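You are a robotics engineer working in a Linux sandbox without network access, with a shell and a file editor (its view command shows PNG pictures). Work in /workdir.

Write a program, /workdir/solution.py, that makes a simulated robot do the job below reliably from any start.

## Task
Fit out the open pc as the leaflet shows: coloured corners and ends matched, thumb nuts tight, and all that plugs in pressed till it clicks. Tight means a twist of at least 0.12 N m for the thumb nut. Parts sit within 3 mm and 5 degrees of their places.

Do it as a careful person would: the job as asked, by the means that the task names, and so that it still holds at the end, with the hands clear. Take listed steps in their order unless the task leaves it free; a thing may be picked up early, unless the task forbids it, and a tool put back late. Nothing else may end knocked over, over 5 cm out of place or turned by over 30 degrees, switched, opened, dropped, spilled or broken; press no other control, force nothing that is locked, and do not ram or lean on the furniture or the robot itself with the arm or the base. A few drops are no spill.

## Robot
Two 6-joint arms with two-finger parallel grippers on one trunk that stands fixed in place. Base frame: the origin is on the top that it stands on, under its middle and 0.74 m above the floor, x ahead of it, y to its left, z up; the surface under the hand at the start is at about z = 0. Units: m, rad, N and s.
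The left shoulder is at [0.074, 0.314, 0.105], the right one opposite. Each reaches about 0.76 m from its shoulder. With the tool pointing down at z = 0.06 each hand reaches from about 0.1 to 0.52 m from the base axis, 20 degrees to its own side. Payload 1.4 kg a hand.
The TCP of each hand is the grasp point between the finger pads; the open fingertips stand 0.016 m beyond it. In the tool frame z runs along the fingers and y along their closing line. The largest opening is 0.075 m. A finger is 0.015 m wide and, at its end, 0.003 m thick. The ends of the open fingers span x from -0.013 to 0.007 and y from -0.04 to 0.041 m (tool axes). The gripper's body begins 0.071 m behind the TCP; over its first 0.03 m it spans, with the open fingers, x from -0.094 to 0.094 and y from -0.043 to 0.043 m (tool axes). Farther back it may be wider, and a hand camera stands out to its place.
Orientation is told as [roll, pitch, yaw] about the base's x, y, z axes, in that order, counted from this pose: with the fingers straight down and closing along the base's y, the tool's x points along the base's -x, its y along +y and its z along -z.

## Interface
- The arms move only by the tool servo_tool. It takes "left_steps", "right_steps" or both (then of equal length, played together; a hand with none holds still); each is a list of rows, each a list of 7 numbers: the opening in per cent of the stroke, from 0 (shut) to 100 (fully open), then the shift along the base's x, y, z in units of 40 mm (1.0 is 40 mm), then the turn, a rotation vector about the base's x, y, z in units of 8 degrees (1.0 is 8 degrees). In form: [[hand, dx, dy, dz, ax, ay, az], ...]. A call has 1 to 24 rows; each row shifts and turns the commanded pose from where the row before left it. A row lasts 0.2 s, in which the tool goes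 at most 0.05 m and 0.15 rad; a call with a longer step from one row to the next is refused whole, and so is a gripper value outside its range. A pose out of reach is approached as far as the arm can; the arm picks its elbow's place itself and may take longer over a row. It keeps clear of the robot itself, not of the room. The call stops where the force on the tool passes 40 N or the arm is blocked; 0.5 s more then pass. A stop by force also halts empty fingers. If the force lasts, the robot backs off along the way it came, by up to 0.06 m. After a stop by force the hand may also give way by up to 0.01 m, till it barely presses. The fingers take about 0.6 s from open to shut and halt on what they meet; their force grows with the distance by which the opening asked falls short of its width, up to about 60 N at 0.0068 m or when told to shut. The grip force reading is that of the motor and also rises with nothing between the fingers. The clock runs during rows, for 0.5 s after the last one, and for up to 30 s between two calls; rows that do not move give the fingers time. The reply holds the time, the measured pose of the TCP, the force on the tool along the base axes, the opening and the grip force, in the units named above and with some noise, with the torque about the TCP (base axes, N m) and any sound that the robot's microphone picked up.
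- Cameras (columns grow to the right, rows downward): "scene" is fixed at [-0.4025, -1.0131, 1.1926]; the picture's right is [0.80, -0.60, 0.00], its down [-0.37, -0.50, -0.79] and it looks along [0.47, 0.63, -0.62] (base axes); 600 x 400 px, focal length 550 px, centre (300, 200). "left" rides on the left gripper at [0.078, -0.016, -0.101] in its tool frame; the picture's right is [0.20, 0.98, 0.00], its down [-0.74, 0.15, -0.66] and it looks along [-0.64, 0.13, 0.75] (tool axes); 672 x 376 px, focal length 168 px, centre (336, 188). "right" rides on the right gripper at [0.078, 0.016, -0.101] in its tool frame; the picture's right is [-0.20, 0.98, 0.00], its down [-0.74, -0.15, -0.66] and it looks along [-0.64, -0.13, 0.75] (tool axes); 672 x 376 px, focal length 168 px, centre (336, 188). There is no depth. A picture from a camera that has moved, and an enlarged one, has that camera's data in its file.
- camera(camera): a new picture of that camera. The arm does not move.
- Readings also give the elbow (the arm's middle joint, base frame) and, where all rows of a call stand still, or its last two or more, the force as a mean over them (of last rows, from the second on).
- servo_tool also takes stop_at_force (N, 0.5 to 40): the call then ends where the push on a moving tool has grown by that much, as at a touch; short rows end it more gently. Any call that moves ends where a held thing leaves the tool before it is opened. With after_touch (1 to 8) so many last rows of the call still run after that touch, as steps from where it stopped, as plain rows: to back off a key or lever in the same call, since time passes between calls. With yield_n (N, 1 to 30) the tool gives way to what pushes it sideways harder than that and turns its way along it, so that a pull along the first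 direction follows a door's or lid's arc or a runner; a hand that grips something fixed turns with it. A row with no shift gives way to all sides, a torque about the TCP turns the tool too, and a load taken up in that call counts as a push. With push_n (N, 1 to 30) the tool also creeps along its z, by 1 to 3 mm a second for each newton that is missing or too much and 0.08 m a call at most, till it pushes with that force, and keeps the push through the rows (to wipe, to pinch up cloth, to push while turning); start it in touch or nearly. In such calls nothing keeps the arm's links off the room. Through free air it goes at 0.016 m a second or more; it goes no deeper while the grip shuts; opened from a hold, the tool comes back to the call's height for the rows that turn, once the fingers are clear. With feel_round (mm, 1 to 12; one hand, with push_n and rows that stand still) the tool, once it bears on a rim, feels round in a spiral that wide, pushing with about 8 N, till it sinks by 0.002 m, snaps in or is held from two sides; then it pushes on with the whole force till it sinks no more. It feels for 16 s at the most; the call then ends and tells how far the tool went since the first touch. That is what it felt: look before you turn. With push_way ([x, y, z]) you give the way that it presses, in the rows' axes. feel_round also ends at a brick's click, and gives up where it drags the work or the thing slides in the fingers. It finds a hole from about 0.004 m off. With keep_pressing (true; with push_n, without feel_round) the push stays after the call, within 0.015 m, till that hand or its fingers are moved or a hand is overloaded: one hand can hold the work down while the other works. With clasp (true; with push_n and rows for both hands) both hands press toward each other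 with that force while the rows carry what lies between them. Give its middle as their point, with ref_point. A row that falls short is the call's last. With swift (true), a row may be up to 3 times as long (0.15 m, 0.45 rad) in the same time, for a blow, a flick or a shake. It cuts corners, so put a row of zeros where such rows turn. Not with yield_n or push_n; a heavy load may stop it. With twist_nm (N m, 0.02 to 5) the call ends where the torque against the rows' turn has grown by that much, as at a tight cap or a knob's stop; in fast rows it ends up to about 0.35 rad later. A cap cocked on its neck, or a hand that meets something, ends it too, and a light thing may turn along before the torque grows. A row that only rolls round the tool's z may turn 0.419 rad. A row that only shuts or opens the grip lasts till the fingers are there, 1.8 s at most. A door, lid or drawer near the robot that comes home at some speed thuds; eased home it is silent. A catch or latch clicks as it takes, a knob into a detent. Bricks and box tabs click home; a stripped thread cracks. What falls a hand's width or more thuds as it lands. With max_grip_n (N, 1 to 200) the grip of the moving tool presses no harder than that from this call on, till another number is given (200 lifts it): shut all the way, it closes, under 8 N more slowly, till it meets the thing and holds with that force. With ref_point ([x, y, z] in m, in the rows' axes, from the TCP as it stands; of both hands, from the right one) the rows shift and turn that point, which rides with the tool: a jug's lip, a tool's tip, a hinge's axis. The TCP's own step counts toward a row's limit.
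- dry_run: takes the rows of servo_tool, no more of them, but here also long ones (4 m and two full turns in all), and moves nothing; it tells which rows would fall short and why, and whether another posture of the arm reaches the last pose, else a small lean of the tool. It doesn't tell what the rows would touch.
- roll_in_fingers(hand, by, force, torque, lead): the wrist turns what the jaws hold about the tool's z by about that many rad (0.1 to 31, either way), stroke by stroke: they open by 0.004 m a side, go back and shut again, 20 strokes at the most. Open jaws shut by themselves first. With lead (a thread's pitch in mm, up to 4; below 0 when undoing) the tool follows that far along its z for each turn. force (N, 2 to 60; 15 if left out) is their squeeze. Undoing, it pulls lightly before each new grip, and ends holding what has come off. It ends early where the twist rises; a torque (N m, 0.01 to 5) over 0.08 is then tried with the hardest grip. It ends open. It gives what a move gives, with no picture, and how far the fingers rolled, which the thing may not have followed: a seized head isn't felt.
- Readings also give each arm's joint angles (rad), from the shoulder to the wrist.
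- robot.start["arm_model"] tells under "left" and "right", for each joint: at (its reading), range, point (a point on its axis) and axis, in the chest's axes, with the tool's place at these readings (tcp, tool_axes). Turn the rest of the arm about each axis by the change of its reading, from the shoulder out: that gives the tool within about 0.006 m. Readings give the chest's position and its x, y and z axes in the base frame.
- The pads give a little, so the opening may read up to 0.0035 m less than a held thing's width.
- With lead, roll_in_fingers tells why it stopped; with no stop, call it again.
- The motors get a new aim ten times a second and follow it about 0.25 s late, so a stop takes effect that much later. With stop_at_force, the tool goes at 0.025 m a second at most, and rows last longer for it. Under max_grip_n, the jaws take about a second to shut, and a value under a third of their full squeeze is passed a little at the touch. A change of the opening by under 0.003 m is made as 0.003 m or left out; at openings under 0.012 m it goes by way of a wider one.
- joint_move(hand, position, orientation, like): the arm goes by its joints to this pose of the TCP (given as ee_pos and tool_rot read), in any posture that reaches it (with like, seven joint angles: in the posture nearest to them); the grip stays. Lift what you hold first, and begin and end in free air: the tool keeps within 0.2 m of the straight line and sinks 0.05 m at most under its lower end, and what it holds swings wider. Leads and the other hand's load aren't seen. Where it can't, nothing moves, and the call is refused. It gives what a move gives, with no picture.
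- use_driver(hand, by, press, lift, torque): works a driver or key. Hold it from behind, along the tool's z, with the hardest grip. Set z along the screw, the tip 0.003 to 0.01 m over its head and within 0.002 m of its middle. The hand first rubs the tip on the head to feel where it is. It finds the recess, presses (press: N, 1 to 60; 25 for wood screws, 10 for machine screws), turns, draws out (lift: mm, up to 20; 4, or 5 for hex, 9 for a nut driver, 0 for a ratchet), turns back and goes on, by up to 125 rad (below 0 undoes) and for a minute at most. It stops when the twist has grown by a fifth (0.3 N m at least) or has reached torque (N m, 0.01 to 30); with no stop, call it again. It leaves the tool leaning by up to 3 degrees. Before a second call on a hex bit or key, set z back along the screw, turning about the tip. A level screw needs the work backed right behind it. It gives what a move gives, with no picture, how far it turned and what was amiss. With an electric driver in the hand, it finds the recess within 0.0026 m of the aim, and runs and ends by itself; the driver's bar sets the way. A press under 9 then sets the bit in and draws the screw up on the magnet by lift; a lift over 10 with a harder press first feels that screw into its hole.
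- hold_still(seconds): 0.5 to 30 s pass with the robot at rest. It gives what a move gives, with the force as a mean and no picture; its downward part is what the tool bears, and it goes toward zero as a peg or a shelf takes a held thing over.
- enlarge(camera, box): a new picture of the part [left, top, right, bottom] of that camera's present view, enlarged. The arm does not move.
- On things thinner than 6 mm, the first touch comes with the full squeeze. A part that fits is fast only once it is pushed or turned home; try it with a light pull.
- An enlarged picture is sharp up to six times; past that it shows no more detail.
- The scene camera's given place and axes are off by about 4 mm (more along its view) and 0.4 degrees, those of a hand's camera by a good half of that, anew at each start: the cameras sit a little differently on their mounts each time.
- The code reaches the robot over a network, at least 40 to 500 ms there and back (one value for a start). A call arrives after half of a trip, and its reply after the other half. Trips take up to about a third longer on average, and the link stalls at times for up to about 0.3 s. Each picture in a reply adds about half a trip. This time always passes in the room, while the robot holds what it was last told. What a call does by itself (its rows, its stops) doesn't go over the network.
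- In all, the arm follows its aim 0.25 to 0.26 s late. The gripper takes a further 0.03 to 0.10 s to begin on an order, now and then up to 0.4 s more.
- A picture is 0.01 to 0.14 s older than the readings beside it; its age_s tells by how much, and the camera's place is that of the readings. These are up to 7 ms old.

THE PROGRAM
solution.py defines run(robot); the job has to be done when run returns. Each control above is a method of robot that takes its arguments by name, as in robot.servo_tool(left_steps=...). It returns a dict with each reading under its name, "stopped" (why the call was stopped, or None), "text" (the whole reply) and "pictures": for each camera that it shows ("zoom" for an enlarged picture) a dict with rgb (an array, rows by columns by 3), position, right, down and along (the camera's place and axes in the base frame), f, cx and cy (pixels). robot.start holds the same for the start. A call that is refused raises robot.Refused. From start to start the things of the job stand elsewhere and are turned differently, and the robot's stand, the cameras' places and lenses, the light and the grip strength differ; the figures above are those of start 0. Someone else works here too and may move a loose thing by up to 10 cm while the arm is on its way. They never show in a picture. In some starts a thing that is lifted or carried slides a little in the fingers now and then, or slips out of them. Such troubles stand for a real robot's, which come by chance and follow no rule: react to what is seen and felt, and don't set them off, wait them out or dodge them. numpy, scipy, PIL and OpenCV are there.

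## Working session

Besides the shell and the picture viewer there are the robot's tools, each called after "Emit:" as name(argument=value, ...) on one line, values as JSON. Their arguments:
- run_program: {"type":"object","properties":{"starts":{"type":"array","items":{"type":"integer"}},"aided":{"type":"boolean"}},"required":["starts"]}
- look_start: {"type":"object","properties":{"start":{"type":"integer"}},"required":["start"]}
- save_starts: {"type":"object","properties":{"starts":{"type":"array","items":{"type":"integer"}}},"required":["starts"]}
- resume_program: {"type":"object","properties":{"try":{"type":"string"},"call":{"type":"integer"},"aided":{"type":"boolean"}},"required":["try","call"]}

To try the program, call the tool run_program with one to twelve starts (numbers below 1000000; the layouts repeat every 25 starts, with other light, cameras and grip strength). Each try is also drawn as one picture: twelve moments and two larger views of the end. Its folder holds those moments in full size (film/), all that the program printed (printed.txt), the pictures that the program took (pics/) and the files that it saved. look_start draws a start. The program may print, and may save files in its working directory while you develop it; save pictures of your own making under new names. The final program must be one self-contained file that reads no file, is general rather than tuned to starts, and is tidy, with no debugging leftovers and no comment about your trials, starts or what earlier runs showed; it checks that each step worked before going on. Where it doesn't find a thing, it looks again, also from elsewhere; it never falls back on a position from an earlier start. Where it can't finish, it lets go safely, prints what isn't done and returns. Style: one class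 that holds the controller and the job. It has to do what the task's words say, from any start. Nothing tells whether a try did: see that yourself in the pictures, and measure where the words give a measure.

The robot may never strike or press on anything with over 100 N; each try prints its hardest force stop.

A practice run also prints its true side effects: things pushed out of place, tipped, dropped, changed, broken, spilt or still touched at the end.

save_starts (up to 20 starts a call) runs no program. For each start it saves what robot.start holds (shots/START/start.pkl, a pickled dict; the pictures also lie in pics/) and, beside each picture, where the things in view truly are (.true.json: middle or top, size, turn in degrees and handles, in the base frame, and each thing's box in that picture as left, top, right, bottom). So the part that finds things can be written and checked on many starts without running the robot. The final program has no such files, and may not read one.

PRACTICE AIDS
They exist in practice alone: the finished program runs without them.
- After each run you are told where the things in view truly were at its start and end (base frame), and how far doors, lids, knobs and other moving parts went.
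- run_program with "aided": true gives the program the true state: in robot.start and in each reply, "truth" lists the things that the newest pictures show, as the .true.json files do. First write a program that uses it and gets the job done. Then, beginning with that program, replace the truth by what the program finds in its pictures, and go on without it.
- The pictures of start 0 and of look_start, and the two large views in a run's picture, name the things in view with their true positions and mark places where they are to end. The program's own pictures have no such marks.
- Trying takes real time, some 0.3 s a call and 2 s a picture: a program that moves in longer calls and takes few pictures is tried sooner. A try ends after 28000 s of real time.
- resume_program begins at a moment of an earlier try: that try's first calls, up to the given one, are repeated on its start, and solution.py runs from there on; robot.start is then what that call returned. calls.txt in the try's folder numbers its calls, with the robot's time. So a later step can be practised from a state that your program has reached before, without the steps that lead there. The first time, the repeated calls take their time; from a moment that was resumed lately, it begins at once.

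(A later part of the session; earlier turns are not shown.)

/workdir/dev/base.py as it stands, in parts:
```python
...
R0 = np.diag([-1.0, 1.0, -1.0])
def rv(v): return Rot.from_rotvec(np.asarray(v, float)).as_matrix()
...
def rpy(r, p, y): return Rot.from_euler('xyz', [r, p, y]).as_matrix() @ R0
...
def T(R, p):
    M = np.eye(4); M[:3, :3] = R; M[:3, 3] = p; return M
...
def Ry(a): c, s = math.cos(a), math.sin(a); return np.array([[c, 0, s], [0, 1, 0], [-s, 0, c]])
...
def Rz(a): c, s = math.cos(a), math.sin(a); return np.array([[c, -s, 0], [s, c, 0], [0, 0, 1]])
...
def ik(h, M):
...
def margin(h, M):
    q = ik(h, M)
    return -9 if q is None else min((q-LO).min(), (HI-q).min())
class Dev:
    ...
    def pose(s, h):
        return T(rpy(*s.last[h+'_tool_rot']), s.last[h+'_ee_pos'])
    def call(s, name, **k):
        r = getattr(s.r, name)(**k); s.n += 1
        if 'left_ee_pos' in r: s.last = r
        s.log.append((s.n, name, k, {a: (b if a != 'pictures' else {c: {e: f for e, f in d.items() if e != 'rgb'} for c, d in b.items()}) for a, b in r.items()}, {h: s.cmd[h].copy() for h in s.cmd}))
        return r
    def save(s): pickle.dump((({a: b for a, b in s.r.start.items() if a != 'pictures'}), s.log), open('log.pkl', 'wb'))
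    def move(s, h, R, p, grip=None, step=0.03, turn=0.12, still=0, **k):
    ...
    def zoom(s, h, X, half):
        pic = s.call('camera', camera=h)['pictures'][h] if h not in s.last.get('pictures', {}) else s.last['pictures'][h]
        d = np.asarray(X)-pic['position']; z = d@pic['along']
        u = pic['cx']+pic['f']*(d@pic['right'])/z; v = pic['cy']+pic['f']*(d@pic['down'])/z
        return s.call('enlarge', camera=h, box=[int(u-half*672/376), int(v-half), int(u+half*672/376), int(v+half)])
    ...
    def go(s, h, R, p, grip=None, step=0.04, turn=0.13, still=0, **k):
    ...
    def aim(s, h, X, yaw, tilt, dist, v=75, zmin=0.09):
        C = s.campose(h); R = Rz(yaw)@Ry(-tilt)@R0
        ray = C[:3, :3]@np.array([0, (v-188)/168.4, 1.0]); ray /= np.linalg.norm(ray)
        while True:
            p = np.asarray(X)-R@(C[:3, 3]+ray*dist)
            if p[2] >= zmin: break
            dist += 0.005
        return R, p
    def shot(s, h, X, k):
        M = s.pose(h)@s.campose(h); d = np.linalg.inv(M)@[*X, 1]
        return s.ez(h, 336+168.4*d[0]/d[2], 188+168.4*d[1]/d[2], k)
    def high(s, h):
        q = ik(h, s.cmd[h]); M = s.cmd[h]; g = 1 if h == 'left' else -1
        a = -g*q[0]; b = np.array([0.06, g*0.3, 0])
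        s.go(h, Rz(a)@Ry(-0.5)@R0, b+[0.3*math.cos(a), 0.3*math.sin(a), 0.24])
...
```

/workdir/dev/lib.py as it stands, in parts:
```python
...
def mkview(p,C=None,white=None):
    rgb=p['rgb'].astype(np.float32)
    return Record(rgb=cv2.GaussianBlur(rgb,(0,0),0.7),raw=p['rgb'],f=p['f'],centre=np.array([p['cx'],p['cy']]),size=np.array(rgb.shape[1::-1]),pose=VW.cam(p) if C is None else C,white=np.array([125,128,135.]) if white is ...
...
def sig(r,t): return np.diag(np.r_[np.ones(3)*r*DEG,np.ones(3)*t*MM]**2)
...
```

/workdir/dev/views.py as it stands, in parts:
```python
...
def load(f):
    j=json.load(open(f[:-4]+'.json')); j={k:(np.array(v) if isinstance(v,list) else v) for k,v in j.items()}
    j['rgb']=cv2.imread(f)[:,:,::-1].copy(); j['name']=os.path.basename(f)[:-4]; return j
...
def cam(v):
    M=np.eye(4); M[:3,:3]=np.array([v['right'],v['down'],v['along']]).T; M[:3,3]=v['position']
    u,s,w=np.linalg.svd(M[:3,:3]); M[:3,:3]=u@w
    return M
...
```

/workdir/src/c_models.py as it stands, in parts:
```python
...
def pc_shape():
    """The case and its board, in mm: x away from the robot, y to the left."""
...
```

```bash
cd /workdir; cat dev/lib.py dev/pf.py dev/views.py dev/mont.py; ls shots shots/0 shots/0/pics; cat shots/0/pics/*scene.true.json | head -c 3000
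```

```text
import glob,sys,pickle,json,os
for f in sorted(glob.glob('/workdir/src/[a-f]_*.py')): exec(compile(open(f).read(),f,'exec'))
sys.path.insert(0,'/workdir/dev')
import views as VW
np.set_printoptions(precision=2,suppress=True,linewidth=170)
def mkview(p,C=None,white=None):
    rgb=p['rgb'].astype(np.float32)
    return Record(rgb=cv2.GaussianBlur(rgb,(0,0),0.7),raw=p['rgb'],f=p['f'],centre=np.array([p['cx'],p['cy']]),size=np.array(rgb.shape[1::-1]),pose=VW.cam(p) if C is None else C,white=np.array([125,128,135.]) if white is None else np.array(white,float),name=p.get('name'))
def draw(view,scene,most=3000,im=None,gamma=0.7,spacing=3):
    im=(255*(view.raw/255.)**gamma).astype(np.uint8) if im is None else im
    sc=[(s,inverse(view.pose)@f) for s,f in scene]
    m=outline(view,sc,most,spacing)
    for p in m.pixels: im[int(p[1]),int(p[0])]=(255,0,255)
    return im
def sig(r,t): return np.diag(np.r_[np.ones(3)*r*DEG,np.ones(3)*t*MM]**2)
def fitdims(make,items,iters=4,reach=8,verbose=True,s0=1.5,fixpose=False):
    """items: list of [views, pose, others]; fits plane offsets + poses; prints suggested boxes"""
    shape=make()
    base=[s for s in shape.solids]; 
    # parameters per solid: scale/shift in the 3 axes (6 numbers: lo/hi offsets)
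    lo=np.array([s.points.min(0) for s in base]); hi=np.array([s.points.max(0) for s in base]); lo0,hi0=lo.copy(),hi.copy()
    for it in range(iters):
        sol=[hull(PAINT_NAMES[s.paint],(lo[k]+(s.points-lo0[k])/(hi0[k]-lo0[k])*(hi[k]-lo[k]))/MM) for k,s in enumerate(base)]
        shape=body(sol); S=len(sol); N=6*S+6*len(items); J=[];O=[];Mr=[]
        for n,(vs,P,others) in enumerate(items):
            for v in vs:
                sc=[(s,inverse(v.pose)@f) for s,f in [(shape,P)]+list(others)]
                m=outline(v,sc,4000,4)
                if len(m.edge)<3: continue
                mo=edge_motion(v,sc[0][1],m); o,me=find_edges(v,m,reach if it<2 else 5,4)
                k=shape.owner[m.edge]; t=(m.local-lo[k])/(hi[k]-lo[k]); j=np.zeros((len(k),N)); r=np.arange(len(k))
                for a in range(3): j[r,6*k+a]=mo[:,3+a]*(1-t[:,a]); j[r,6*k+3+a]=mo[:,3+a]*t[:,a]
                j[:,6*S+6*n:6*S+6*n+6]=mo; J.append(j);O.append(o);Mr.append(me)
        J=np.vstack(J);O=np.vstack(O);Mr=np.vstack(Mr)
        pr=np.r_[np.ones(6*S)/(s0*MM)**2*10,np.tile(1/np.diag(sig(3,5))*(1e8 if fixpose else 1),len(items))]; drift=np.r_[np.c_[lo-lo0,hi-hi0].ravel(),np.zeros(6*len(items))]
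        x=np.zeros(N); w=3.0 if it<2 else 1.5
        for _ in range(8):
            miss=O-(J@x)[:,None]; pull=Mr*np.exp(-.5*(miss/w)**2); tot=pull.sum(1)+.12
            H=(J.T*(pull.sum(1)/tot/w**2))@J; x+=np.linalg.solve(H+np.diag(pr),J.T@((pull*miss).sum(1)/tot/w**2)-pr*(x+drift)); w=max(.8*w,1)
        d=x[:6*S].reshape(S,6); lo+=d[:,:3]; hi+=d[:,3:]; hi=np.maximum(hi,lo+0.1*MM)
        for n,itm in enumerate(items): itm[1]=nudged(itm[1],x[6*S+6*n:6*S+6*n+6])
    info=np.diag(H)[:6*S].reshape(S,6); print('found',(Mr*np.exp(-.5*(miss/1.5)**2)).max(1).mean())
    if verbose:
      for k,s in enumerate(base):
        f=lambda a,b,c: ('%.1f'%(a/MM)+('[%+.1f]'%((a-b)/MM) if abs(a-b)>.25*MM else '')) if c>1/(0.2*MM)**2 else '?'
        print(k,PAINT_NAMES[s.paint],' '.join('(%s,%s)'%(f(lo[k,a],lo0[k,a],info[k,a]),f(hi[k,a],hi0[k,a],info[k,3+a])) for a in range(3)))
    return shape
exec(open('/workdir/dev/lib.py').read())
R8='/workdir/runs/008_start0/pics/%03d_zoom.png'
def P(x,y,z,yaw,R=None): return pose(rot_z(yaw*DEG)@(np.eye(3) if R is None else R),(x,y,z))
def cen(shape,M):
    c=(shape.low+shape.high)/2; return M@pose(None,-c)
SETS=dict(processor=(processor_shape,P(.266,-.085,.0225,-4),[6,9,13]),
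 large=(large_sink_shape,P(.41,-.112,.0175,0),[16,20,24]),
 casefan=(case_fan_shape,P(.254,-.191,.036,-4),[27,31,35]),
 supply=(supply_shape,P(.524,-.192,.0275,87),[38,42,46,71,75,78]),
 nut=(nut_shape,P(.42,-.264,.0075,101,rot_y(83*DEG)),[49,53,57]),
 small=(small_sink_shape,P(.383,-.207,.01,-1),[60,64,68]),
 fan=(cooler_fan_shape,P(.616,-.173,.0075,65),[71,75]),
 memory=(memory_shape,P(.256,.425,.029,-93),[83,87,91]),
 graphics=(graphics_shape,P(.352,.421,.043,-3),[94,98,102,105,119]),
 drive=(drive_shape,P(.4,.418,.046,-93),[109,112,116]),
 network=(network_shape,P(.573,.384,.0075,0,rot_z(98*DEG)@rot_y(-90*DEG)),[123,126,133]))
if __name__=='__main__':
  ims=[]
  for n in sys.argv[1:]:
    mk,M,ids=SETS[n]; sh=mk(); M=cen(sh,M); items=[]
    for i in ids:
        v=mkview(VW.load(R8%i),white=(125,122,124) if i<80 else (100,105,112))
        r=fit([v],sh,M,sig(2.5,7),rounds=4); items.append([[v],r.pose,[]]); print(n,i,round(r.found,2),gap(M,r.pose)*[57,57,57,1e3,1e3,1e3])
    s2=fitdims(mk,items,iters=6,reach=12)
    for (v,),p,_ in items[:4]: ims.append(draw(v,[(s2,p)],spacing=2)[::-1,::-1])
  while len(ims)%3: ims.append(0*ims[0])
  VW.show('/tmp/a.png',np.vstack([np.hstack(ims[i:i+3]) for i in range(0,len(ims),3)]))
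import json,glob,os,cv2,numpy as np
def load(f):
    j=json.load(open(f[:-4]+'.json')); j={k:(np.array(v) if isinstance(v,list) else v) for k,v in j.items()}
    j['rgb']=cv2.imread(f)[:,:,::-1].copy(); j['name']=os.path.basename(f)[:-4]; return j
def views(run,k=5):
    """full pictures with the zooms that follow pasted in, at k times"""
    out=[]
    for f in sorted(glob.glob(f'{run}/pics/*.png'),key=lambda f:int(os.path.basename(f).split('_')[0])):
        p=load(f)
        if 'zoom' not in f:
            H,W=p['rgb'].shape[:2]
            v=dict(p); v['rgb']=cv2.resize(p['rgb'],None,fx=k,fy=k,interpolation=cv2.INTER_CUBIC); v['f']=p['f']*k; v['cx']=p['cx']*k; v['cy']=p['cy']*k
            v['mask']=np.zeros((H*k,W*k),bool); out.append(v)
        else:
            v=out[-1]; s=v['f']/p['f']
            A=np.array([[s,0,v['cx']-s*p['cx']+0.5*s-0.5],[0,s,v['cy']-s*p['cy']+0.5*s-0.5]])
            sz=v['rgb'].shape[1::-1]
            w=cv2.warpAffine(p['rgb'],A,sz,flags=cv2.INTER_CUBIC); m=cv2.warpAffine(np.ones(p['rgb'].shape[:2],np.float32),A,sz)>0.999
            m=cv2.erode(m.astype(np.uint8),np.ones((3,3)))>0
            v['rgb'][m]=w[m]; v['mask']|=m
    return [v for v in out if v['mask'].any()]
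def crop(v,pad=0):
    ys,xs=np.nonzero(v['mask']); return v['rgb'][max(0,ys.min()-pad):ys.max()+pad,max(0,xs.min()-pad):xs.max()+pad][::-1,::-1]
def show(name,im): cv2.imwrite(name,np.ascontiguousarray(im[:,:,::-1]))
def cam(v):
    M=np.eye(4); M[:3,:3]=np.array([v['right'],v['down'],v['along']]).T; M[:3,3]=v['position']
    u,s,w=np.linalg.svd(M[:3,:3]); M[:3,:3]=u@w
    return M
def proj(v,X,C=None):
    C=cam(v) if C is None else C
    d=(np.asarray(X)-C[:3,3])@C[:3,:3]
    return np.stack([v['cx']+v['f']*d[...,0]/d[...,2]-0.5, v['cy']+v['f']*d[...,1]/d[...,2]-0.5],-1)
def rect(v,O,ex,ey,xr,yr,ppm=5,C=None,gamma=1.0,grid=10):
    """ortho picture of plane O+a*ex+b*ey (mm ranges); b runs downward"""
    a=xr[0]+(np.arange(int((xr[1]-xr[0])*ppm))+.5)/ppm; b=yr[0]+(np.arange(int((yr[1]-yr[0])*ppm))+.5)/ppm
    X=np.asarray(O)+a[None,:,None]*np.asarray(ex)/1000+b[:,None,None]*np.asarray(ey)/1000
    uv=proj(v,X,C).astype(np.float32); im=cv2.remap(v['rgb'],uv[...,0],uv[...,1],cv2.INTER_LINEAR)
    im=(255*(im/255.)**gamma).astype(np.uint8)
    if grid:
        ov=im.copy()
        for t in range(int(np.ceil(xr[0]/grid))*grid,int(xr[1])+1,grid):
            x=int((t-xr[0])*ppm); cv2.line(ov,(x,0),(x,im.shape[0]),(0,255,255) if t else (255,0,0),1); cv2.putText(im,str(t),(x+1,10),0,0.33,(255,255,0),1);cv2.putText(ov,str(t),(x+1,10),0,0.33,(255,255,0),1)
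        for t in range(int(np.ceil(yr[0]/grid))*grid,int(yr[1])+1,grid):
            y=int((t-yr[0])*ppm); cv2.line(ov,(0,y),(im.shape[1],y),(0,255,255) if t else (255,0,0),1); cv2.putText(im,str(t),(0,y-1),0,0.33,(255,255,0),1);cv2.putText(ov,str(t),(0,y-1),0,0.33,(255,255,0),1)
        im=cv2.addWeighted(im,0.75,ov,0.25,0)
    return im
import sys,cv2,numpy as np
# usage: mont.py out cols scale files...
out,cols,sc=sys.argv[1],int(sys.argv[2]),float(sys.argv[3])
ims=[]
for f in sys.argv[4:]:
    im=cv2.imread(f)
    if im.shape[:2]==(376,672): im=im[::-1,::-1].copy()
    im=cv2.resize(im,None,fx=sc,fy=sc,interpolation=cv2.INTER_AREA if sc<1 else cv2.INTER_CUBIC)
    cv2.putText(im,f.split('/')[-1][:-4],(4,14),0,0.45,(0,255,255),1); ims.append(im)
H=max(i.shape[0] for i in ims);W=max(i.shape[1] for i in ims)
ims=[cv2.copyMakeBorder(i,0,H-i.shape[0],0,W-i.shape[1],0) for i in ims]
while len(ims)%cols: ims.append(np.zeros_like(ims[0]))
cv2.imwrite(out,np.vstack([np.hstack(ims[i:i+cols]) for i in range(0,len(ims),cols)]))
shots:
0
1
10
11
12
13
14
15
16
17
18
19
2
3
4
5
6
7
8
9

shots/0:
pics
start.pkl

shots/0/pics:
000_left.json
000_left.png
000_left.true.json
000_right.json
000_right.png
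000_right.true.json
000_scene.json
000_scene.png
000_scene.true.json
{"time_s": 0.0, "things": [{"name": "processor", "centre": [0.266, -0.085, 0.023], "size": [0.038, 0.038, 0.005], "yaw": -94.0, "tilt": 0, "foot_top_z": [0.02, 0.025], "box": [287, 267, 299, 280]}, {"name": "large heat sink", "centre": [0.41, -0.112, 0.018], "size": [0.09, 0.09, 0.035], "yaw": -90.0, "tilt": 0, "foot_top_z": [0.0, 0.035], "box": [330, 254, 359, 277]}, {"name": "white case fan", "centre": [0.254, -0.191, 0.036], "size": [0.056, 0.056, 0.015], "yaw": -94.0, "tilt": 90, "foot_top_z": [0.008, 0.064], "box": [314, 290, 322, 306]}, {"name": "power supply", "centre": [0.502, -0.119, 0.028], "size": [0.05, 0.085, 0.055], "yaw": -2.0, "tilt": 0, "foot_top_z": [0.0, 0.055], "box": [350, 229, 374, 263]}, {"name": "thumb nut", "centre": [0.201, 0.102, 0.008], "size": [0.017, 0.017, 0.038], "yaw": 88.0, "tilt": 83, "foot_top_z": [-0.003, 0.018], "box": [239, 246, 249, 256]}, {"name": "thumb nut", "centre": [0.42, -0.264, 0.008], "size": [0.017, 0.017, 0.038], "yaw": -79.0, "tilt": 83, "foot_top_z": [-0.003, 0.018], "box": [368, 284, 381, 295]}, {"name": "thumb nut", "centre": [0.107, 0.056, 0.008], "size": [0.017, 0.017, 0.038], "yaw": -118.0, "tilt": 83, "foot_top_z": [-0.003, 0.018], "box": [222, 265, 228, 278]}, {"name": "small heat sink", "centre": [0.383, -0.207, 0.01], "size": [0.03, 0.03, 0.02], "yaw": -91.0, "tilt": 0, "foot_top_z": [0.0, 0.02], "box": [345, 276, 360, 291]}, {"name": "memory module", "centre": [0.212, 0.428, 0.029], "size": [0.132, 0.007, 0.036], "yaw": -93.0, "tilt": 0, "foot_top_z": [0.011, 0.047], "box": [187, 180, 206, 206]}, {"name": "memory module", "centre": [0.256, 0.425, 0.029], "size": [0.132, 0.007, 0.036], "yaw": -93.0, "tilt": 0, "foot_top_z": [0.011, 0.047], "box":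 [198, 176, 217, 202]}, {"name": "graphics card", "centre": [0.352, 0.421, 0.043], "size": [0.133, 0.018, 0.065], "yaw": -93.0, "tilt": 0, "foot_top_z": [0.01, 0.075], "box": [220, 160, 243, 192]}, {"name": "network card", "centre": [0.573, 0.384, 0.006], "size": [0.076, 0.018, 0.057], "yaw": 8.0, "tilt": 90, "foot_top_z": [-0.006, 0.018], "box": [277, 162, 300, 178]}, {"name": "disk drive", "centre": [0.4, 0.418, 0.046], "size": [0.1, 0.01, 0.075], "yaw": -93.0, "tilt": 0, "foot_top_z": [0.009, 0.083], "box": [235, 157, 252, 184]}, {"name": "disk drive", "centre": [0.445, 0.415, 0.046], "size": [0.1, 0.01, 0.075], "yaw": -93.0, "tilt": 0, "foot_top_z": [0.009, 0.083], "box": [246, 153, 263, 180]}, {"name": "plus key cap", "centre": [0.424, -0.331, 0.006], "size": [0.018, 0.037, 0.012], "yaw": -82.0, "tilt": 0, "foot_top_z": [0.0, 0.012], "box": [386, 298, 398, 311]}, {"name": "num lock key cap", "centre": [0.348, -0.334, 0.006], "size": [0.018, 0.018, 0.012], "yaw": -108.0, "tilt": 0, "foot_top_z": [0.0, 0.012], "box": [369, 313, 377, 322]}]}
```

View /workdir/start0/pics/000_scene.png

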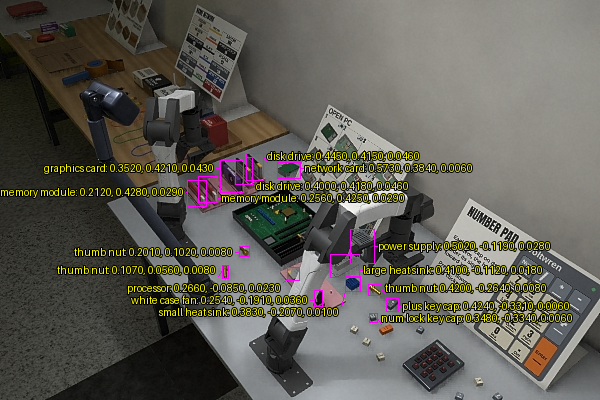

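```bash
cd /workdir/dev; sed -i 's/P(.254,-.191,.036,-4)/P(.254,-.191,.036,-94)/' pf.py; P=../runs/008_start0/pics; python3 mont.py /tmp/a.png 3 0.9 $P/027_zoom.png $P/031_zoom.png $P/035_zoom.png $P/038_zoom.png $P/042_zoom.png $P/046_zoom.png $P/071_zoom.png $P/075_zoom.png $P/078_zoom.png
```

```text
(no output)
```

View /tmp/a.png

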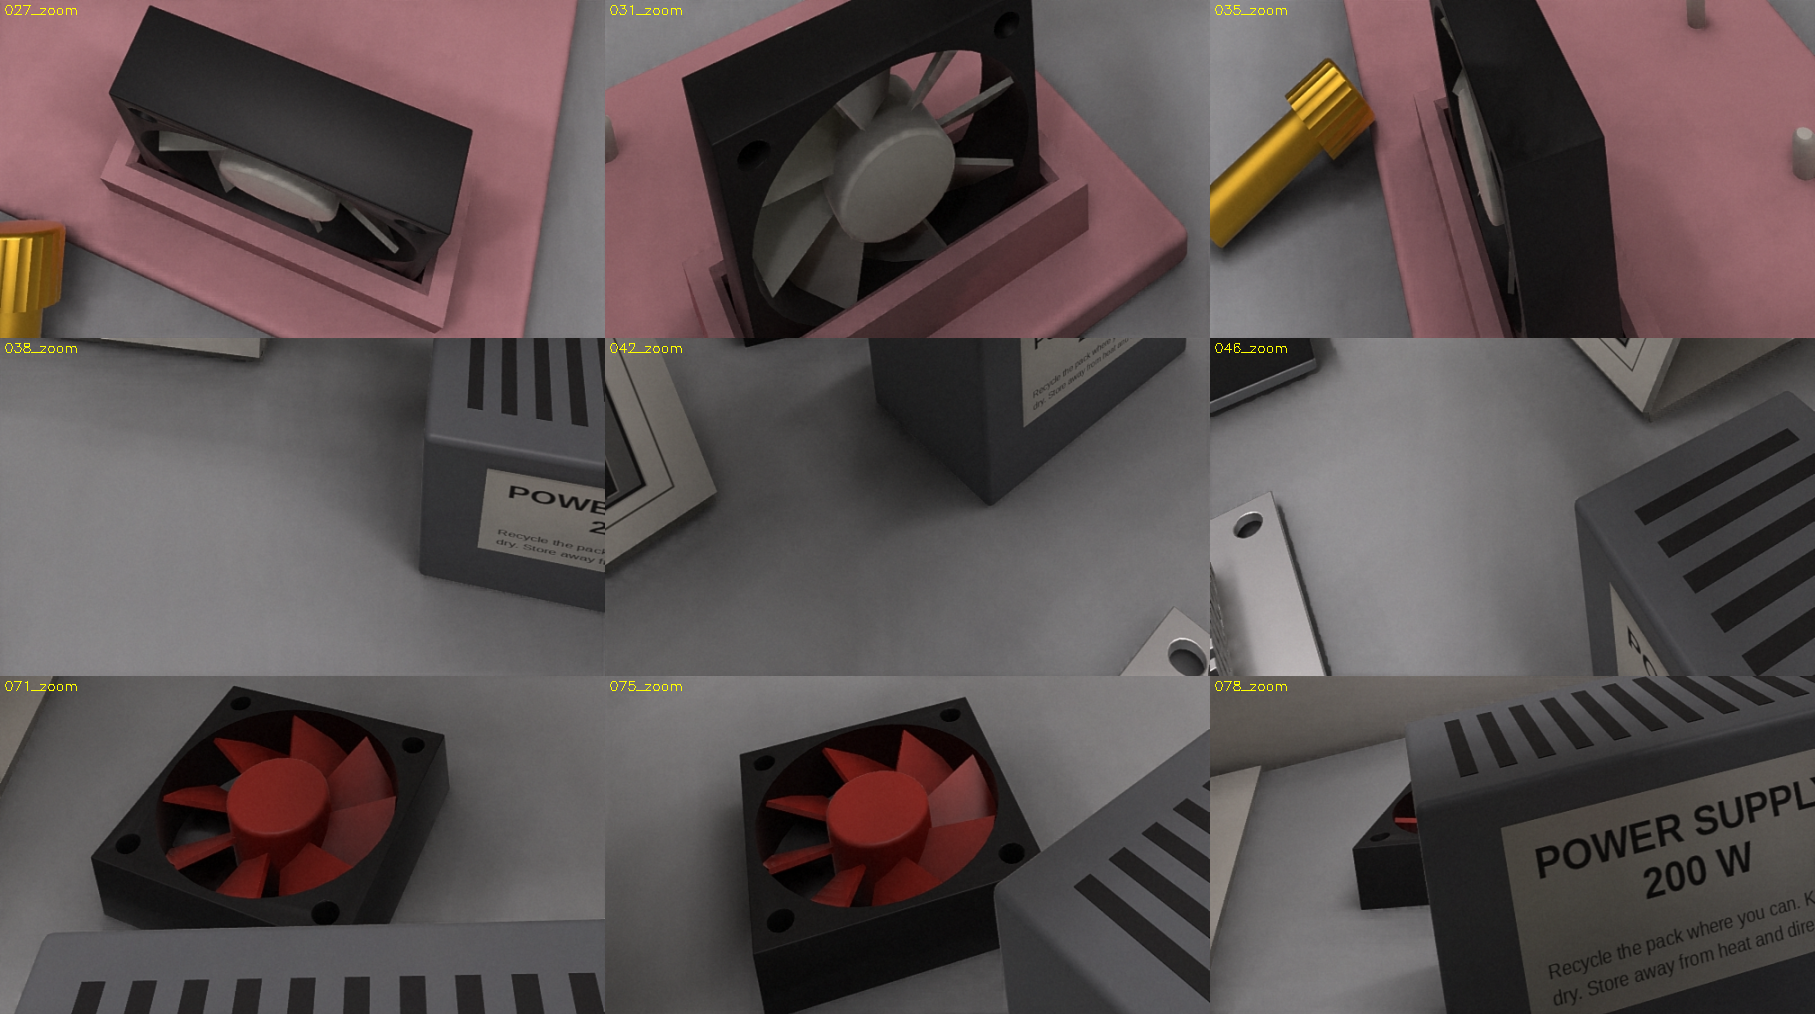

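```bash
cd /workdir; python3 - <<'E'
import json,glob,collections
names=collections.Counter()
for s in range(20):
    th={}
    for f in glob.glob(f'shots/{s}/pics/*.true.json'):
        for t in json.load(open(f))['things']: th[(t['name'],tuple(t['centre']))]=t
    for k in th: names[k[0]]+=1
    g=lambda n:' '.join('(%.2f,%.2f%s)'%(t['centre'][0],t['centre'][1],'' ) for k,t in th.items() if k[0]==n)
    pc=[(t['centre'][:2],t['yaw']) for k,t in th.items() if k[0]=='open pc']
    print(s,pc,'cpu',g('processor'),'mem',g('memory module')[:12],'drv',g('disk drive')[-12:],'gfx',g('graphics card'),'net',g('network card'),'nut',g('thumb nut'))
print(names)
E
cat exp/e3.py | head -30
```

```text
0 [] cpu (0.27,-0.09) mem (0.21,0.43)  drv  (0.45,0.41) gfx (0.35,0.42) net (0.57,0.38) nut (0.20,0.10) (0.42,-0.26) (0.11,0.06)
1 [] cpu (0.27,-0.39) mem (0.21,0.18)  drv  (0.43,0.13) gfx (0.34,0.15) net (0.29,0.26) nut (0.40,-0.43) (0.19,-0.26) (0.19,-0.01) (0.33,-0.41)
2 [] cpu  mem (0.26,0.37)  drv  (0.49,0.34) gfx (0.51,0.14) net (0.20,0.32) nut (0.18,0.06) (0.12,-0.03) (0.38,-0.32) (0.50,-0.15)
3 [] cpu (0.25,-0.05) mem (0.31,0.49)  drv  (0.54,0.50) gfx (0.24,0.39) net (0.18,0.48) nut (0.31,-0.21) (0.17,-0.04) (0.14,-0.17) (0.20,-0.27)
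4 [] cpu (0.26,-0.05) mem (0.27,0.42)  drv  (0.51,0.42) gfx (0.41,0.42) net (0.17,0.38) nut (0.12,0.15) (0.14,-0.19) (0.50,-0.08)
5 [] cpu (0.26,-0.15) mem (0.27,0.36)  drv  (0.51,0.36) gfx (0.18,0.18) net (0.17,0.36) nut (0.21,0.00) (0.20,-0.24) (0.17,0.08) (0.14,-0.25)
6 [] cpu (0.19,-0.21) mem (0.27,0.33)  drv  (0.50,0.32) gfx (0.50,0.42) net (0.17,0.30) nut (0.49,-0.28) (0.56,-0.29) (0.20,0.10) (0.59,-0.34)
7 [] cpu (0.23,-0.18) mem (0.23,0.37)  drv  (0.46,0.39) gfx (0.45,0.28) net (0.18,0.37) nut (0.47,-0.29) (0.39,-0.32) (0.22,0.02) (0.56,-0.26)
8 [] cpu  mem (0.26,0.27)  drv  (0.50,0.26) gfx (0.39,0.35) net (0.17,0.20) nut (0.16,-0.39) (0.22,-0.02) (0.07,-0.11) (0.37,-0.41)
9 [] cpu (0.26,-0.05) mem (0.17,0.44)  drv  (0.41,0.47) gfx (0.45,0.55) net (0.11,0.49) nut (0.09,0.06) (0.15,-0.22) (0.15,0.10) (0.19,0.02)
10 [] cpu (0.26,-0.05) mem (0.15,0.48)  drv  (0.38,0.44) gfx (0.28,0.46) net (0.43,0.46) nut (0.37,-0.13) (0.10,-0.12) (0.16,0.08) (0.18,-0.03)
11 [([0.368, 0.37], -90.0)] cpu (0.26,0.15) mem (0.24,0.62)  drv  (0.47,0.61) gfx (0.17,0.62) net (0.16,0.48) nut (0.06,0.17) (0.18,0.30) (0.66,0.10)
12 [] cpu  mem (0.25,0.43)  drv  (0.48,0.43) gfx (0.39,0.51) net (0.22,0.35) nut (0.49,-0.28) (0.11,-0.07) (0.45,-0.11) (0.45,-0.17)
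13 [] cpu (0.19,-0.17) mem (0.22,0.33)  drv  (0.46,0.32) gfx (0.52,0.15) net (0.18,0.18) nut (0.16,0.05) (0.18,-0.06)
14 [] cpu (0.27,0.13) mem (0.20,0.72)  drv  (0.42,0.64) gfx (0.51,0.47) net (0.16,0.43) nut (0.11,0.01) (0.16,0.23) (0.40,0.14) (0.15,0.28)
15 [] cpu (0.17,-0.17) mem (0.25,0.34)  drv  (0.48,0.34) gfx (0.19,0.35) net (0.57,0.33) nut (0.18,0.06) (0.46,-0.11) (0.51,-0.08) (0.48,-0.40)
16 [] cpu (0.27,0.17) mem (0.25,0.64)  drv  (0.48,0.65) gfx (0.16,0.51) net (0.17,0.67) nut (0.17,0.45) (0.02,0.13) (0.18,0.17)
17 [] cpu (0.26,-0.35) mem (0.25,0.17)  drv  (0.49,0.14) gfx (0.17,0.04) net (0.17,0.18) nut (0.26,-0.29) (0.18,-0.22) (0.18,-0.42) (0.16,-0.27)
18 [] cpu (0.18,0.03) mem (0.13,0.51)  drv  (0.37,0.51) gfx (0.09,0.60) net (0.22,0.52) nut (0.15,0.32) (0.35,-0.11) (0.50,0.13) (0.16,0.25)
19 [] cpu (0.26,-0.15) mem (0.22,0.35)  drv  (0.45,0.40) gfx (0.35,0.38) net (0.17,0.12) nut (0.20,0.04) (0.52,0.03) (0.19,-0.35) (0.33,-0.14)
Counter({'thumb nut': 74, 'memory module': 40, 'disk drive': 40, 'large heat sink': 20, 'power supply': 20, 'graphics card': 20, 'network card': 20, 'small heat sink': 19, 'red cooler fan': 19, 'white case fan': 18, 'processor': 17, 'plus key cap': 5, 'slotted foam holder': 3, 'number pad': 3, 'num lock key cap': 1, 'open pc': 1})
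def run(robot):
    d = Dev(robot); h='left'
    d.go('left', rpy(0,-0.3,0), [0.25,0.45,0.2]); d.go('right', rpy(0,-0.3,0), [0.35,-0.3,0.2])
    for X,yaw,tilt,dist,v in [([0.37,0.12,0.0],-0.3,0.2,0.28,75),([0.37,0.12,0.0],-1.4,0.2,0.28,75),([0.37,0.12,0.0],0.6,0.5,0.26,75),([0.37,0.12,0.0],-0.2,0.9,0.28,75),([0.37,0.12,0.0],-1.2,0.9,0.28,75),([0.37,0.12,0.0],-2.0,0.3,0.26,75)]:
        R,p=d.aim(h,X,yaw,tilt,dist,v,0.12)
        if margin(h,T(R,p))<0.01: print('no',yaw,tilt,p,ik(h,T(R,p))); continue
        d.go(h,R,p,still=2); d.call('camera',camera=h); print('view',d.n,yaw,tilt)
        for dx in (-0.07,0,0.07):
            for dy in (-0.085,0,0.085): d.shot(h,[0.37+dx,0.12+dy,0.01],5)
    d.high(h)
    d.go(h, rpy(0,-1.5,0), [0.46,0.13,0.16]); d.call('camera',camera=h); print('leaflet',d.n)
    for z,x in ((0.05,0.55),(0.12,0.575),(0.19,0.60)):
        for y in (0.27,0.17,0.07,-0.02): d.shot(h,[x,y,z],6)
    d.save()
```

```bash
cd /workdir; cat > exp/e6.py <<'E'
def run(robot):
    import cv2
    d = Dev(robot); rng=np.random.default_rng(1)
    d.high('left'); d.high('right')
    d.go('left', Rz(-0.7)@Ry(-0.5)@R0, [0.29,0.11,0.24],still=2)
    p=d.call('camera',camera='left')['pictures']['left']; im=p['rgb'].astype(float)+5
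    m=((im[...,1]>1.3*im[...,0])&(im[...,1]>1.15*im[...,2])).astype(np.uint8)
    n,l,st,c=cv2.connectedComponentsWithStats(cv2.morphologyEx(m,cv2.MORPH_CLOSE,np.ones((5,5)))); k=1+np.argmax(st[1:,4]); v,u=np.nonzero(l==k)
    r=np.array(p['along'])+np.outer((u-336)/p['f'],p['right'])+np.outer((v-188)/p['f'],p['down']); X=p['position']+r*((0.012-p['position'][2])/r[:,2:])
    y=(X[:,1].min()+X[:,1].max())/2-0.04; print('pc y',y); X=np.array([0.368,y,0.01])
    for h in ('left','right'):
        g=1 if h=='left' else -1; a=math.atan2(X[1]-g*0.3,X[0]-0.06); n=0; poses=[]
        while len(poses)<32:
            R,p=d.aim(h,X+[*rng.uniform(-.05,.05,2),0],a+rng.uniform(-1.9,1.9),rng.uniform(-0.4,0.9),rng.uniform(0.17,0.3),rng.uniform(60,110),0.11)
            R=rv([*rng.uniform(-.25,.25,2),0])@R
            low=min((T(R,p)@[x,yy,z,1])[2] for x,yy,z in[(-.094,.043,-.063),(-.094,-.043,-.063),(.107,0,-.1),(0,0,.016)])
            far=max((T(R,p)@[x,yy,z,1])[0] for x,yy,z in[(-.094,.043,-.063),(-.094,-.043,-.063),(.107,0,-.1),(0,0,.016),(-.07,0,-.2)])
            if margin(h,T(R,p))>0.05 and math.hypot(p[0]-0.06,p[1]-g*0.3)>0.18 and low>0.085 and far<0.52 and p[0]>0.2: poses.append((R,p))
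        cur=ik(h,d.cmd[h])
        while poses:
            i=int(np.argmin([np.abs(ik(h,T(*P))-cur).max() for P in poses])); R,p=poses.pop(i); cur=ik(h,T(R,p))
            d.go(h,R,p,still=1); d.shot(h,X+[0,0.02,0],2.2)
        if h=='left':
            R=Rz(a+0.9)@Ry(-0.15)@R0; p=X+[-0.02,0.1,0.08]; d.go(h,R,p,still=2); print('steps from',d.n,margin(h,T(R,p)))
            for ax in range(6):
                for s in (1,1,1,1,1,-1,-1,-1,-1,-1,-1,-1,1,1):
                    c=d.cmd[h]; e=np.zeros(6); e[ax]=s*(0.001 if ax<3 else 0.005)
                    d.move(h,rv(e[3:])@c[:3,:3],c[:3,3]+e[:3])
                    if ax in(1,5): d.shot(h,X+[0,0.06,0],3)
        d.high(h); d.go(h,Rz(0)@Ry(-0.5)@R0,[0.3,g*0.35,0.24])
    d.save()
E
cat dev/base.py exp/e6.py > solution.py
```

```text
(no output)
```

Emit:
run_program(starts=[8,6,13])

```text
start 8: the program ran to its end; ended at 227 s after 249 calls; force stops 0; side effects: none; picture: runs/010_start8/film.png
truly, at the start (base frame, m): large heat sink middle [0.403, -0.254, 0.018], turned -86.0 degrees; white case fan middle [0.259, -0.358, 0.036], turned -90.0 degrees; power supply middle [0.539, -0.342, 0.028], turned 19.0 degrees; thumb nut middle [0.16, -0.392, 0.008], turned 85.0 degrees; thumb nut middle [0.216, -0.017, 0.008], turned -169.0 degrees; thumb nut middle [0.075, -0.11, 0.008], turned 80.0 degrees; thumb nut middle [0.368, -0.415, 0.008], turned 121.0 degrees; red cooler fan middle [0.444, -0.378, 0.008], turned -74.0 degrees; small heat sink middle [0.485, -0.46, 0.01], turned 113.0 degrees; memory module middle [0.262, 0.27, 0.029], turned -92.0 degrees; memory module middle [0.306, 0.268, 0.029], turned -92.0 degrees; graphics card middle [0.392, 0.35, 0.04], turned 81.0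 degrees; network card middle [0.166, 0.202, 0.006], turned 174.0 degrees; disk drive middle [0.45, 0.262, 0.046], turned -92.0 degrees; disk drive middle [0.496, 0.26, 0.046], turned -92.0 degrees; slotted foam holder middle [0.38, 0.265, 0.014], turned -92.0 degrees
truly, at the end (base frame, m): processor middle [0.262, -0.252, 0.023], turned -90.0 degrees; large heat sink middle [0.403, -0.254, 0.018], turned -86.0 degrees; white case fan middle [0.259, -0.358, 0.036], turned -90.0 degrees; power supply middle [0.539, -0.342, 0.028], turned 19.0 degrees; thumb nut middle [0.16, -0.392, 0.008], turned 85.0 degrees; thumb nut middle [0.216, -0.017, 0.008], turned -169.0 degrees; thumb nut middle [0.075, -0.11, 0.008], turned 80.0 degrees; thumb nut middle [0.368, -0.415, 0.008], turned 121.0 degrees; red cooler fan middle [0.444, -0.378, 0.008], turned -74.0 degrees; small heat sink middle [0.485, -0.46, 0.01], turned 113.0 degrees; memory module middle [0.262, 0.27, 0.029], turned -92.0 degrees; memory module middle [0.306, 0.268, 0.029], turned -92.0 degrees; graphics card middle [0.392, 0.35, 0.04], turned 81.0 degrees; network card middle [0.166, 0.202, 0.006], turned 174.0 degrees; disk drive middle [0.45, 0.262, 0.046], turned -92.0 degrees; disk drive middle [0.496, 0.26, 0.046], turned -92.0 degrees
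pc y -0.03659457276151464
steps from 69 0.36649389392526954

start 6: the program ran to its end; ended at 197 s after 249 calls; force stops 0; side effects: none; picture: runs/010_start6/film.png
truly, at the start (base frame, m): processor middle [0.193, -0.212, 0.023], turned -85.0 degrees; large heat sink middle [0.083, -0.114, 0.018], turned 165.0 degrees; white case fan middle [0.198, -0.318, 0.036], turned -85.0 degrees; power supply middle [0.462, -0.195, 0.028], turned -5.0 degrees; thumb nut middle [0.494, -0.275, 0.008], turned -21.0 degrees; thumb nut middle [0.564, -0.289, 0.008], turned -13.0 degrees; thumb nut middle [0.203, 0.1, 0.008], turned -128.0 degrees; thumb nut middle [0.591, -0.342, 0.008], turned 178.0 degrees; red cooler fan middle [0.445, -0.356, 0.008], turned -80.0 degrees; small heat sink middle [0.613, -0.242, 0.01], turned -179.0 degrees; memory module middle [0.27, 0.326, 0.029], turned -92.0 degrees; memory module middle [0.314, 0.325, 0.029], turned -92.0 degrees; graphics card middle [0.504, 0.417, 0.013], turned -178.0 degrees; network card middle [0.165, 0.296, 0.006], turned 63.0 degrees; disk drive middle [0.457, 0.319, 0.046], turned -92.0 degrees; disk drive middle [0.503, 0.317, 0.046], turned -92.0 degrees
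truly, at the end (base frame, m): processor middle [0.193, -0.212, 0.023], turned -85.0 degrees; large heat sink middle [0.083, -0.114, 0.018], turned 165.0 degrees; white case fan middle [0.198, -0.318, 0.036], turned -85.0 degrees; power supply middle [0.462, -0.195, 0.028], turned -5.0 degrees; thumb nut middle [0.494, -0.275, 0.008], turned -21.0 degrees; thumb nut middle [0.564, -0.289, 0.008], turned -13.0 degrees; thumb nut middle [0.203, 0.1, 0.008], turned -128.0 degrees; thumb nut middle [0.591, -0.342, 0.008], turned 178.0 degrees; red cooler fan middle [0.445, -0.356, 0.008], turned -80.0 degrees; small heat sink middle [0.613, -0.242, 0.01], turned -179.0 degrees; memory module middle [0.27, 0.326, 0.029], turned -92.0 degrees; memory module middle [0.314, 0.325, 0.029], turned -92.0 degrees; graphics card middle [0.504, 0.417, 0.013], turned -178.0 degrees; network card middle [0.165, 0.296, 0.006], turned 63.0 degrees; disk drive middle [0.457, 0.319, 0.046], turned -92.0 degrees; disk drive middle [0.503, 0.317, 0.046], turned -92.0 degrees
pc y -8.281376942508717e-05
steps from 69 0.4019490140000106

start 13: the program ran to its end; ended at 221 s after 249 calls; force stops 0; side effects: none; picture: runs/010_start13/film.png
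truly, at the start (base frame, m): processor middle [0.188, -0.174, 0.023], turned -76.0 degrees; large heat sink middle [0.412, -0.156, 0.018], turned -97.0 degrees; white case fan middle [0.209, -0.278, 0.036], turned -76.0 degrees; power supply middle [0.533, -0.214, 0.028], turned -144.0 degrees; thumb nut middle [0.157, 0.049, 0.008], turned 142.0 degrees; thumb nut middle [0.178, -0.055, 0.008], turned 24.0 degrees; red cooler fan middle [0.369, -0.27, 0.008], turned 154.0 degrees; small heat sink middle [0.45, -0.322, 0.01], turned -147.0 degrees; memory module middle [0.223, 0.331, 0.029], turned -92.0 degrees; memory module middle [0.267, 0.329, 0.029], turned -92.0 degrees; graphics card middle [0.515, 0.154, 0.008], turned -91.0 degrees; network card middle [0.18, 0.178, 0.006], turned -72.0 degrees; disk drive middle [0.411, 0.324, 0.046], turned -92.0 degrees; disk drive middle [0.457, 0.322, 0.046], turned -92.0 degrees; slotted foam holder middle [0.341, 0.326, 0.014], turned -92.0 degrees; plus key cap middle [0.424, -0.381, 0.006], turned -82.0 degrees
truly, at the end (base frame, m): processor middle [0.188, -0.174, 0.023], turned -76.0 degrees; large heat sink middle [0.412, -0.156, 0.018], turned -97.0 degrees; white case fan middle [0.209, -0.278, 0.036], turned -76.0 degrees; power supply middle [0.533, -0.214, 0.028], turned -144.0 degrees; thumb nut middle [0.157, 0.049, 0.008], turned 142.0 degrees; thumb nut middle [0.225, -0.15, 0.016], turned 118.0 degrees; thumb nut middle [0.198, -0.223, 0.016], turned -130.0 degrees; red cooler fan middle [0.369, -0.27, 0.008], turned 154.0 degrees; small heat sink middle [0.45, -0.322, 0.01], turned -147.0 degrees; memory module middle [0.223, 0.331, 0.029], turned -92.0 degrees; memory module middle [0.267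, 0.329, 0.029], turned -92.0 degrees; graphics card middle [0.515, 0.154, 0.008], turned -91.0 degrees; network card middle [0.18, 0.178, 0.006], turned -72.0 degrees; disk drive middle [0.411, 0.324, 0.046], turned -92.0 degrees; disk drive middle [0.457, 0.322, 0.046], turned -92.0 degrees; one key cap middle [0.279, -0.386, 0.006], turned -71.0 degrees
pc y 0.0763553721010147
steps from 69 0.445236386652192
```

```bash
cd /workdir/dev; cat > kin1.py <<'E'
exec(open('/workdir/dev/lib.py').read())
import base as B
def loadrun(run):
    start,log=pickle.load(open(run+'/log.pkl','rb')); out=[]; last=None; prev=None
    files={int(os.path.basename(f).split('_')[0]):f for f in glob.glob(run+'/pics/*.png')}
    for n,name,k,r,cmd in log:
        if 'left_ee_pos' in r: prev=last; last=r
        if name=='enlarge':
            h=k['camera']; out.append(Record(n=n,h=h,file=files[n],q=np.delete(np.array(last[h+'_joint angles']),2),read=B.T(B.rpy(*last[h+'_tool_rot']),last[h+'_ee_pos']),cmd=cmd[h],qprev=np.delete(np.array(prev[h+'_joint angles']),2)))
    return start,log,out
if __name__=='__main__':
  pc=pc_shape()
  for s,y in ((8,-0.037),(6,0.0),(13,0.05)):
    start,log,obs=loadrun(f'/workdir/runs/010_start{s}'); P=pose(None,(0.368,y,0)); last={}
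    for o in obs:
        p=VW.load(o.file); g=p['rgb'].reshape(-1,3).astype(float); v=mkview(p,white=(115,117,122))
        C=VW.cam(p); best=None
        for G in [P]+([C@last[o.h]] if 0 else [])+([last[o.h]] if o.h in last else []):
            r=fit([v],pc,G,sig(2.5,10),rounds=5,most=600)
            if best is None or r.found>best.found: best=r
        if best.found>0.25: last[o.h]=best.pose
        o.C=C; o.fit=best.pose; o.found=best.found; o.info=best.information
    print(s,np.round([o.found for o in obs],2))
    pickle.dump(obs,open(f'/tmp/kin{s}.pkl','wb'))
E
time python3 kin1.py
```

```text
Traceback (most recent call last):
  File "/workdir/dev/kin1.py", line 14, in <module>
    start,log,obs=loadrun(f'/workdir/runs/010_start{s}'); P=pose(None,(0.368,y,0)); last={}
                  ~~~~~~~^^^^^^^^^^^^^^^^^^^^^^^^^^^^^^^
  File "/workdir/dev/kin1.py", line 9, in loadrun
    h=k['camera']; out.append(Record(n=n,h=h,file=files[n],q=np.delete(np.array(last[h+'_joint angles']),2),read=B.T(B.rpy(*last[h+'_tool_rot']),last[h+'_ee_pos']),cmd=cmd[h],qprev=np.delete(np.array(prev[h+'_joint angles']),2)))
                                                  ~~~~~^^^
KeyError: 6

real	0m0.348s
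user	0m0.509s
sys	0m0.033s
```

```bash
cd /workdir/dev; ls ../runs/010_start8/pics | head -12; ls ../runs/010_start8; head -8 ../runs/010_start8/calls.txt | cut -c1-200
```

```text
000_left.json
000_left.png
000_right.json
000_right.png
000_scene.json
000_scene.png
005_left.json
005_left.png
007_zoom.json
007_zoom.png
009_zoom.json
009_zoom.png
calls.txt
film
film.png
log.pkl
pics
printed.txt
solution.py
1 1.6 s servo_tool
2 3.3 s servo_tool
3 5.5 s servo_tool
4 5.8 s camera
5 7.5 s servo_tool
6 7.6 s enlarge
7 9.0 s servo_tool
8 9.1 s enlarge
```

```bash
cd /workdir/dev; sed -i 's/file=files\[n\]/file=files[n+1]/' kin1.py; time python3 kin1.py
```

```text
Traceback (most recent call last):
  File "/workdir/dev/kin1.py", line 14, in <module>
    start,log,obs=loadrun(f'/workdir/runs/010_start{s}'); P=pose(None,(0.368,y,0)); last={}
                  ~~~~~~~^^^^^^^^^^^^^^^^^^^^^^^^^^^^^^^
  File "/workdir/dev/kin1.py", line 9, in loadrun
    h=k['camera']; out.append(Record(n=n,h=h,file=files[n+1],q=np.delete(np.array(last[h+'_joint angles']),2),read=B.T(B.rpy(*last[h+'_tool_rot']),last[h+'_ee_pos']),cmd=cmd[h],qprev=np.delete(np.array(prev[h+'_joint angles']),2)))
                                                  ~~~~~^^^^^
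KeyError: 11

real	0m0.314s
user	0m0.495s
sys	0m0.020s
```

```bash
cd /workdir/dev; ls ../runs/010_start8/pics/*.png | wc -l;  ls ../runs/010_start8/pics/*.png | xargs -n1 basename | tr '\n' ' '; grep -c enlarge ../runs/010_start8/calls.txt
```

```text
96
000_left.png 000_right.png 000_scene.png 005_left.png 007_zoom.png 009_zoom.png 012_zoom.png 014_zoom.png 016_zoom.png 019_zoom.png 021_zoom.png 023_zoom.png 026_zoom.png 028_zoom.png 030_zoom.png 033_zoom.png 035_zoom.png 038_zoom.png 040_zoom.png 042_zoom.png 045_zoom.png 047_zoom.png 049_zoom.png 052_zoom.png 054_zoom.png 056_zoom.png 059_zoom.png 061_zoom.png 063_zoom.png 066_zoom.png 068_zoom.png 070_zoom.png 073_zoom.png 075_zoom.png 077_zoom.png 080_zoom.png 100_zoom.png 102_zoom.png 104_zoom.png 107_zoom.png 109_zoom.png 111_zoom.png 113_zoom.png 115_zoom.png 118_zoom.png 120_zoom.png 122_zoom.png 124_zoom.png 126_zoom.png 129_zoom.png 178_zoom.png 181_zoom.png 183_zoom.png 185_zoom.png 187_zoom.png 189_zoom.png 191_zoom.png 193_zoom.png 196_zoom.png 198_zoom.png 200_zoom.png 202_zoom.png 204_zoom.png 206_zoom.png 211_zoom.png 213_zoom.png 215_zoom.png 218_zoom.png 220_zoom.png 222_zoom.png 224_zoom.png 227_zoom.png 229_zoom.png 231_zoom.png 233_zoom.png 235_zoom.png 237_zoom.png 240_zoom.png 242_zoom.png 244_zoom.png 246_zoom.png 248_zoom.png 250_zoom.png 253_zoom.png 255_zoom.png 257_zoom.png 259_zoom.png 261_zoom.png 263_zoom.png 266_zoom.png 268_zoom.png 270_zoom.png 272_zoom.png 275_zoom.png 277_zoom.png 279_zoom.png 92
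```

```bash
cd /workdir/dev; python3 - <<'E'
s=open('kin1.py').read()
s=s.replace("files={int(os.path.basename(f).split('_')[0]):f for f in glob.glob(run+'/pics/*.png')}","files=sorted(glob.glob(run+'/pics/*zoom.png'),key=lambda f:int(os.path.basename(f).split('_')[0]))").replace("files[n+1]","files[len(out)]")
open('kin1.py','w').write(s)
E
time python3 kin1.py
```

```text
8 [0.51 0.51 0.49 0.47 0.47 0.49 0.51 0.49 0.47 0.41 0.42 0.38 0.5  0.45 0.47 0.47 0.45 0.43 0.43 0.45 0.45 0.46 0.46 0.47 0.39 0.45 0.42 0.42 0.45 0.41 0.48 0.45 0.41
 0.4  0.39 0.4  0.41 0.41 0.41 0.4  0.4  0.4  0.4  0.4  0.41 0.4  0.41 0.4  0.4  0.41 0.4  0.4  0.4  0.4  0.4  0.4  0.4  0.4  0.41 0.42 0.47 0.5  0.53 0.58 0.55 0.49
 0.47 0.53 0.5  0.44 0.45 0.44 0.5  0.54 0.51 0.55 0.53 0.47 0.51 0.49 0.58 0.53 0.5  0.47 0.54 0.54 0.53 0.5  0.5  0.44 0.42 0.44]
6 [0.52 0.56 0.52 0.52 0.52 0.52 0.49 0.52 0.51 0.53 0.44 0.43 0.47 0.47 0.47 0.5  0.48 0.47 0.46 0.45 0.48 0.47 0.47 0.46 0.5  0.38 0.41 0.49 0.5  0.44 0.44 0.41 0.41
 0.41 0.41 0.42 0.41 0.41 0.41 0.4  0.41 0.41 0.42 0.42 0.41 0.41 0.42 0.42 0.42 0.42 0.42 0.41 0.42 0.42 0.42 0.42 0.42 0.41 0.42 0.42 0.49 0.49 0.47 0.54 0.46 0.46
 0.51 0.48 0.46 0.45 0.42 0.45 0.51 0.5  0.52 0.51 0.46 0.54 0.55 0.51 0.55 0.56 0.56 0.48 0.52 0.58 0.55 0.49 0.52 0.54 0.45 0.43]
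13 [0.44 0.48 0.45 0.44 0.46 0.48 0.46 0.43 0.47 0.44 0.43 0.43 0.46 0.34 0.34 0.41 0.37 0.37 0.4  0.41 0.42 0.41 0.38 0.41 0.39 0.41 0.39 0.42 0.38 0.41 0.38 0.37 0.42
 0.41 0.4  0.4  0.39 0.4  0.41 0.41 0.4  0.4  0.4  0.39 0.4  0.4  0.38 0.4  0.37 0.41 0.4  0.39 0.41 0.41 0.4  0.4  0.39 0.41 0.39 0.4  0.26 0.48 0.44 0.45 0.47 0.46
 0.45 0.47 0.49 0.48 0.5  0.51 0.51 0.47 0.51 0.45 0.39 0.49 0.42 0.44 0.42 0.43 0.45 0.49 0.44 0.45 0.47 0.47 0.44 0.34 0.46 0.44]
real	0m46.100s
user	1m29.475s
sys	0m1.071s
```

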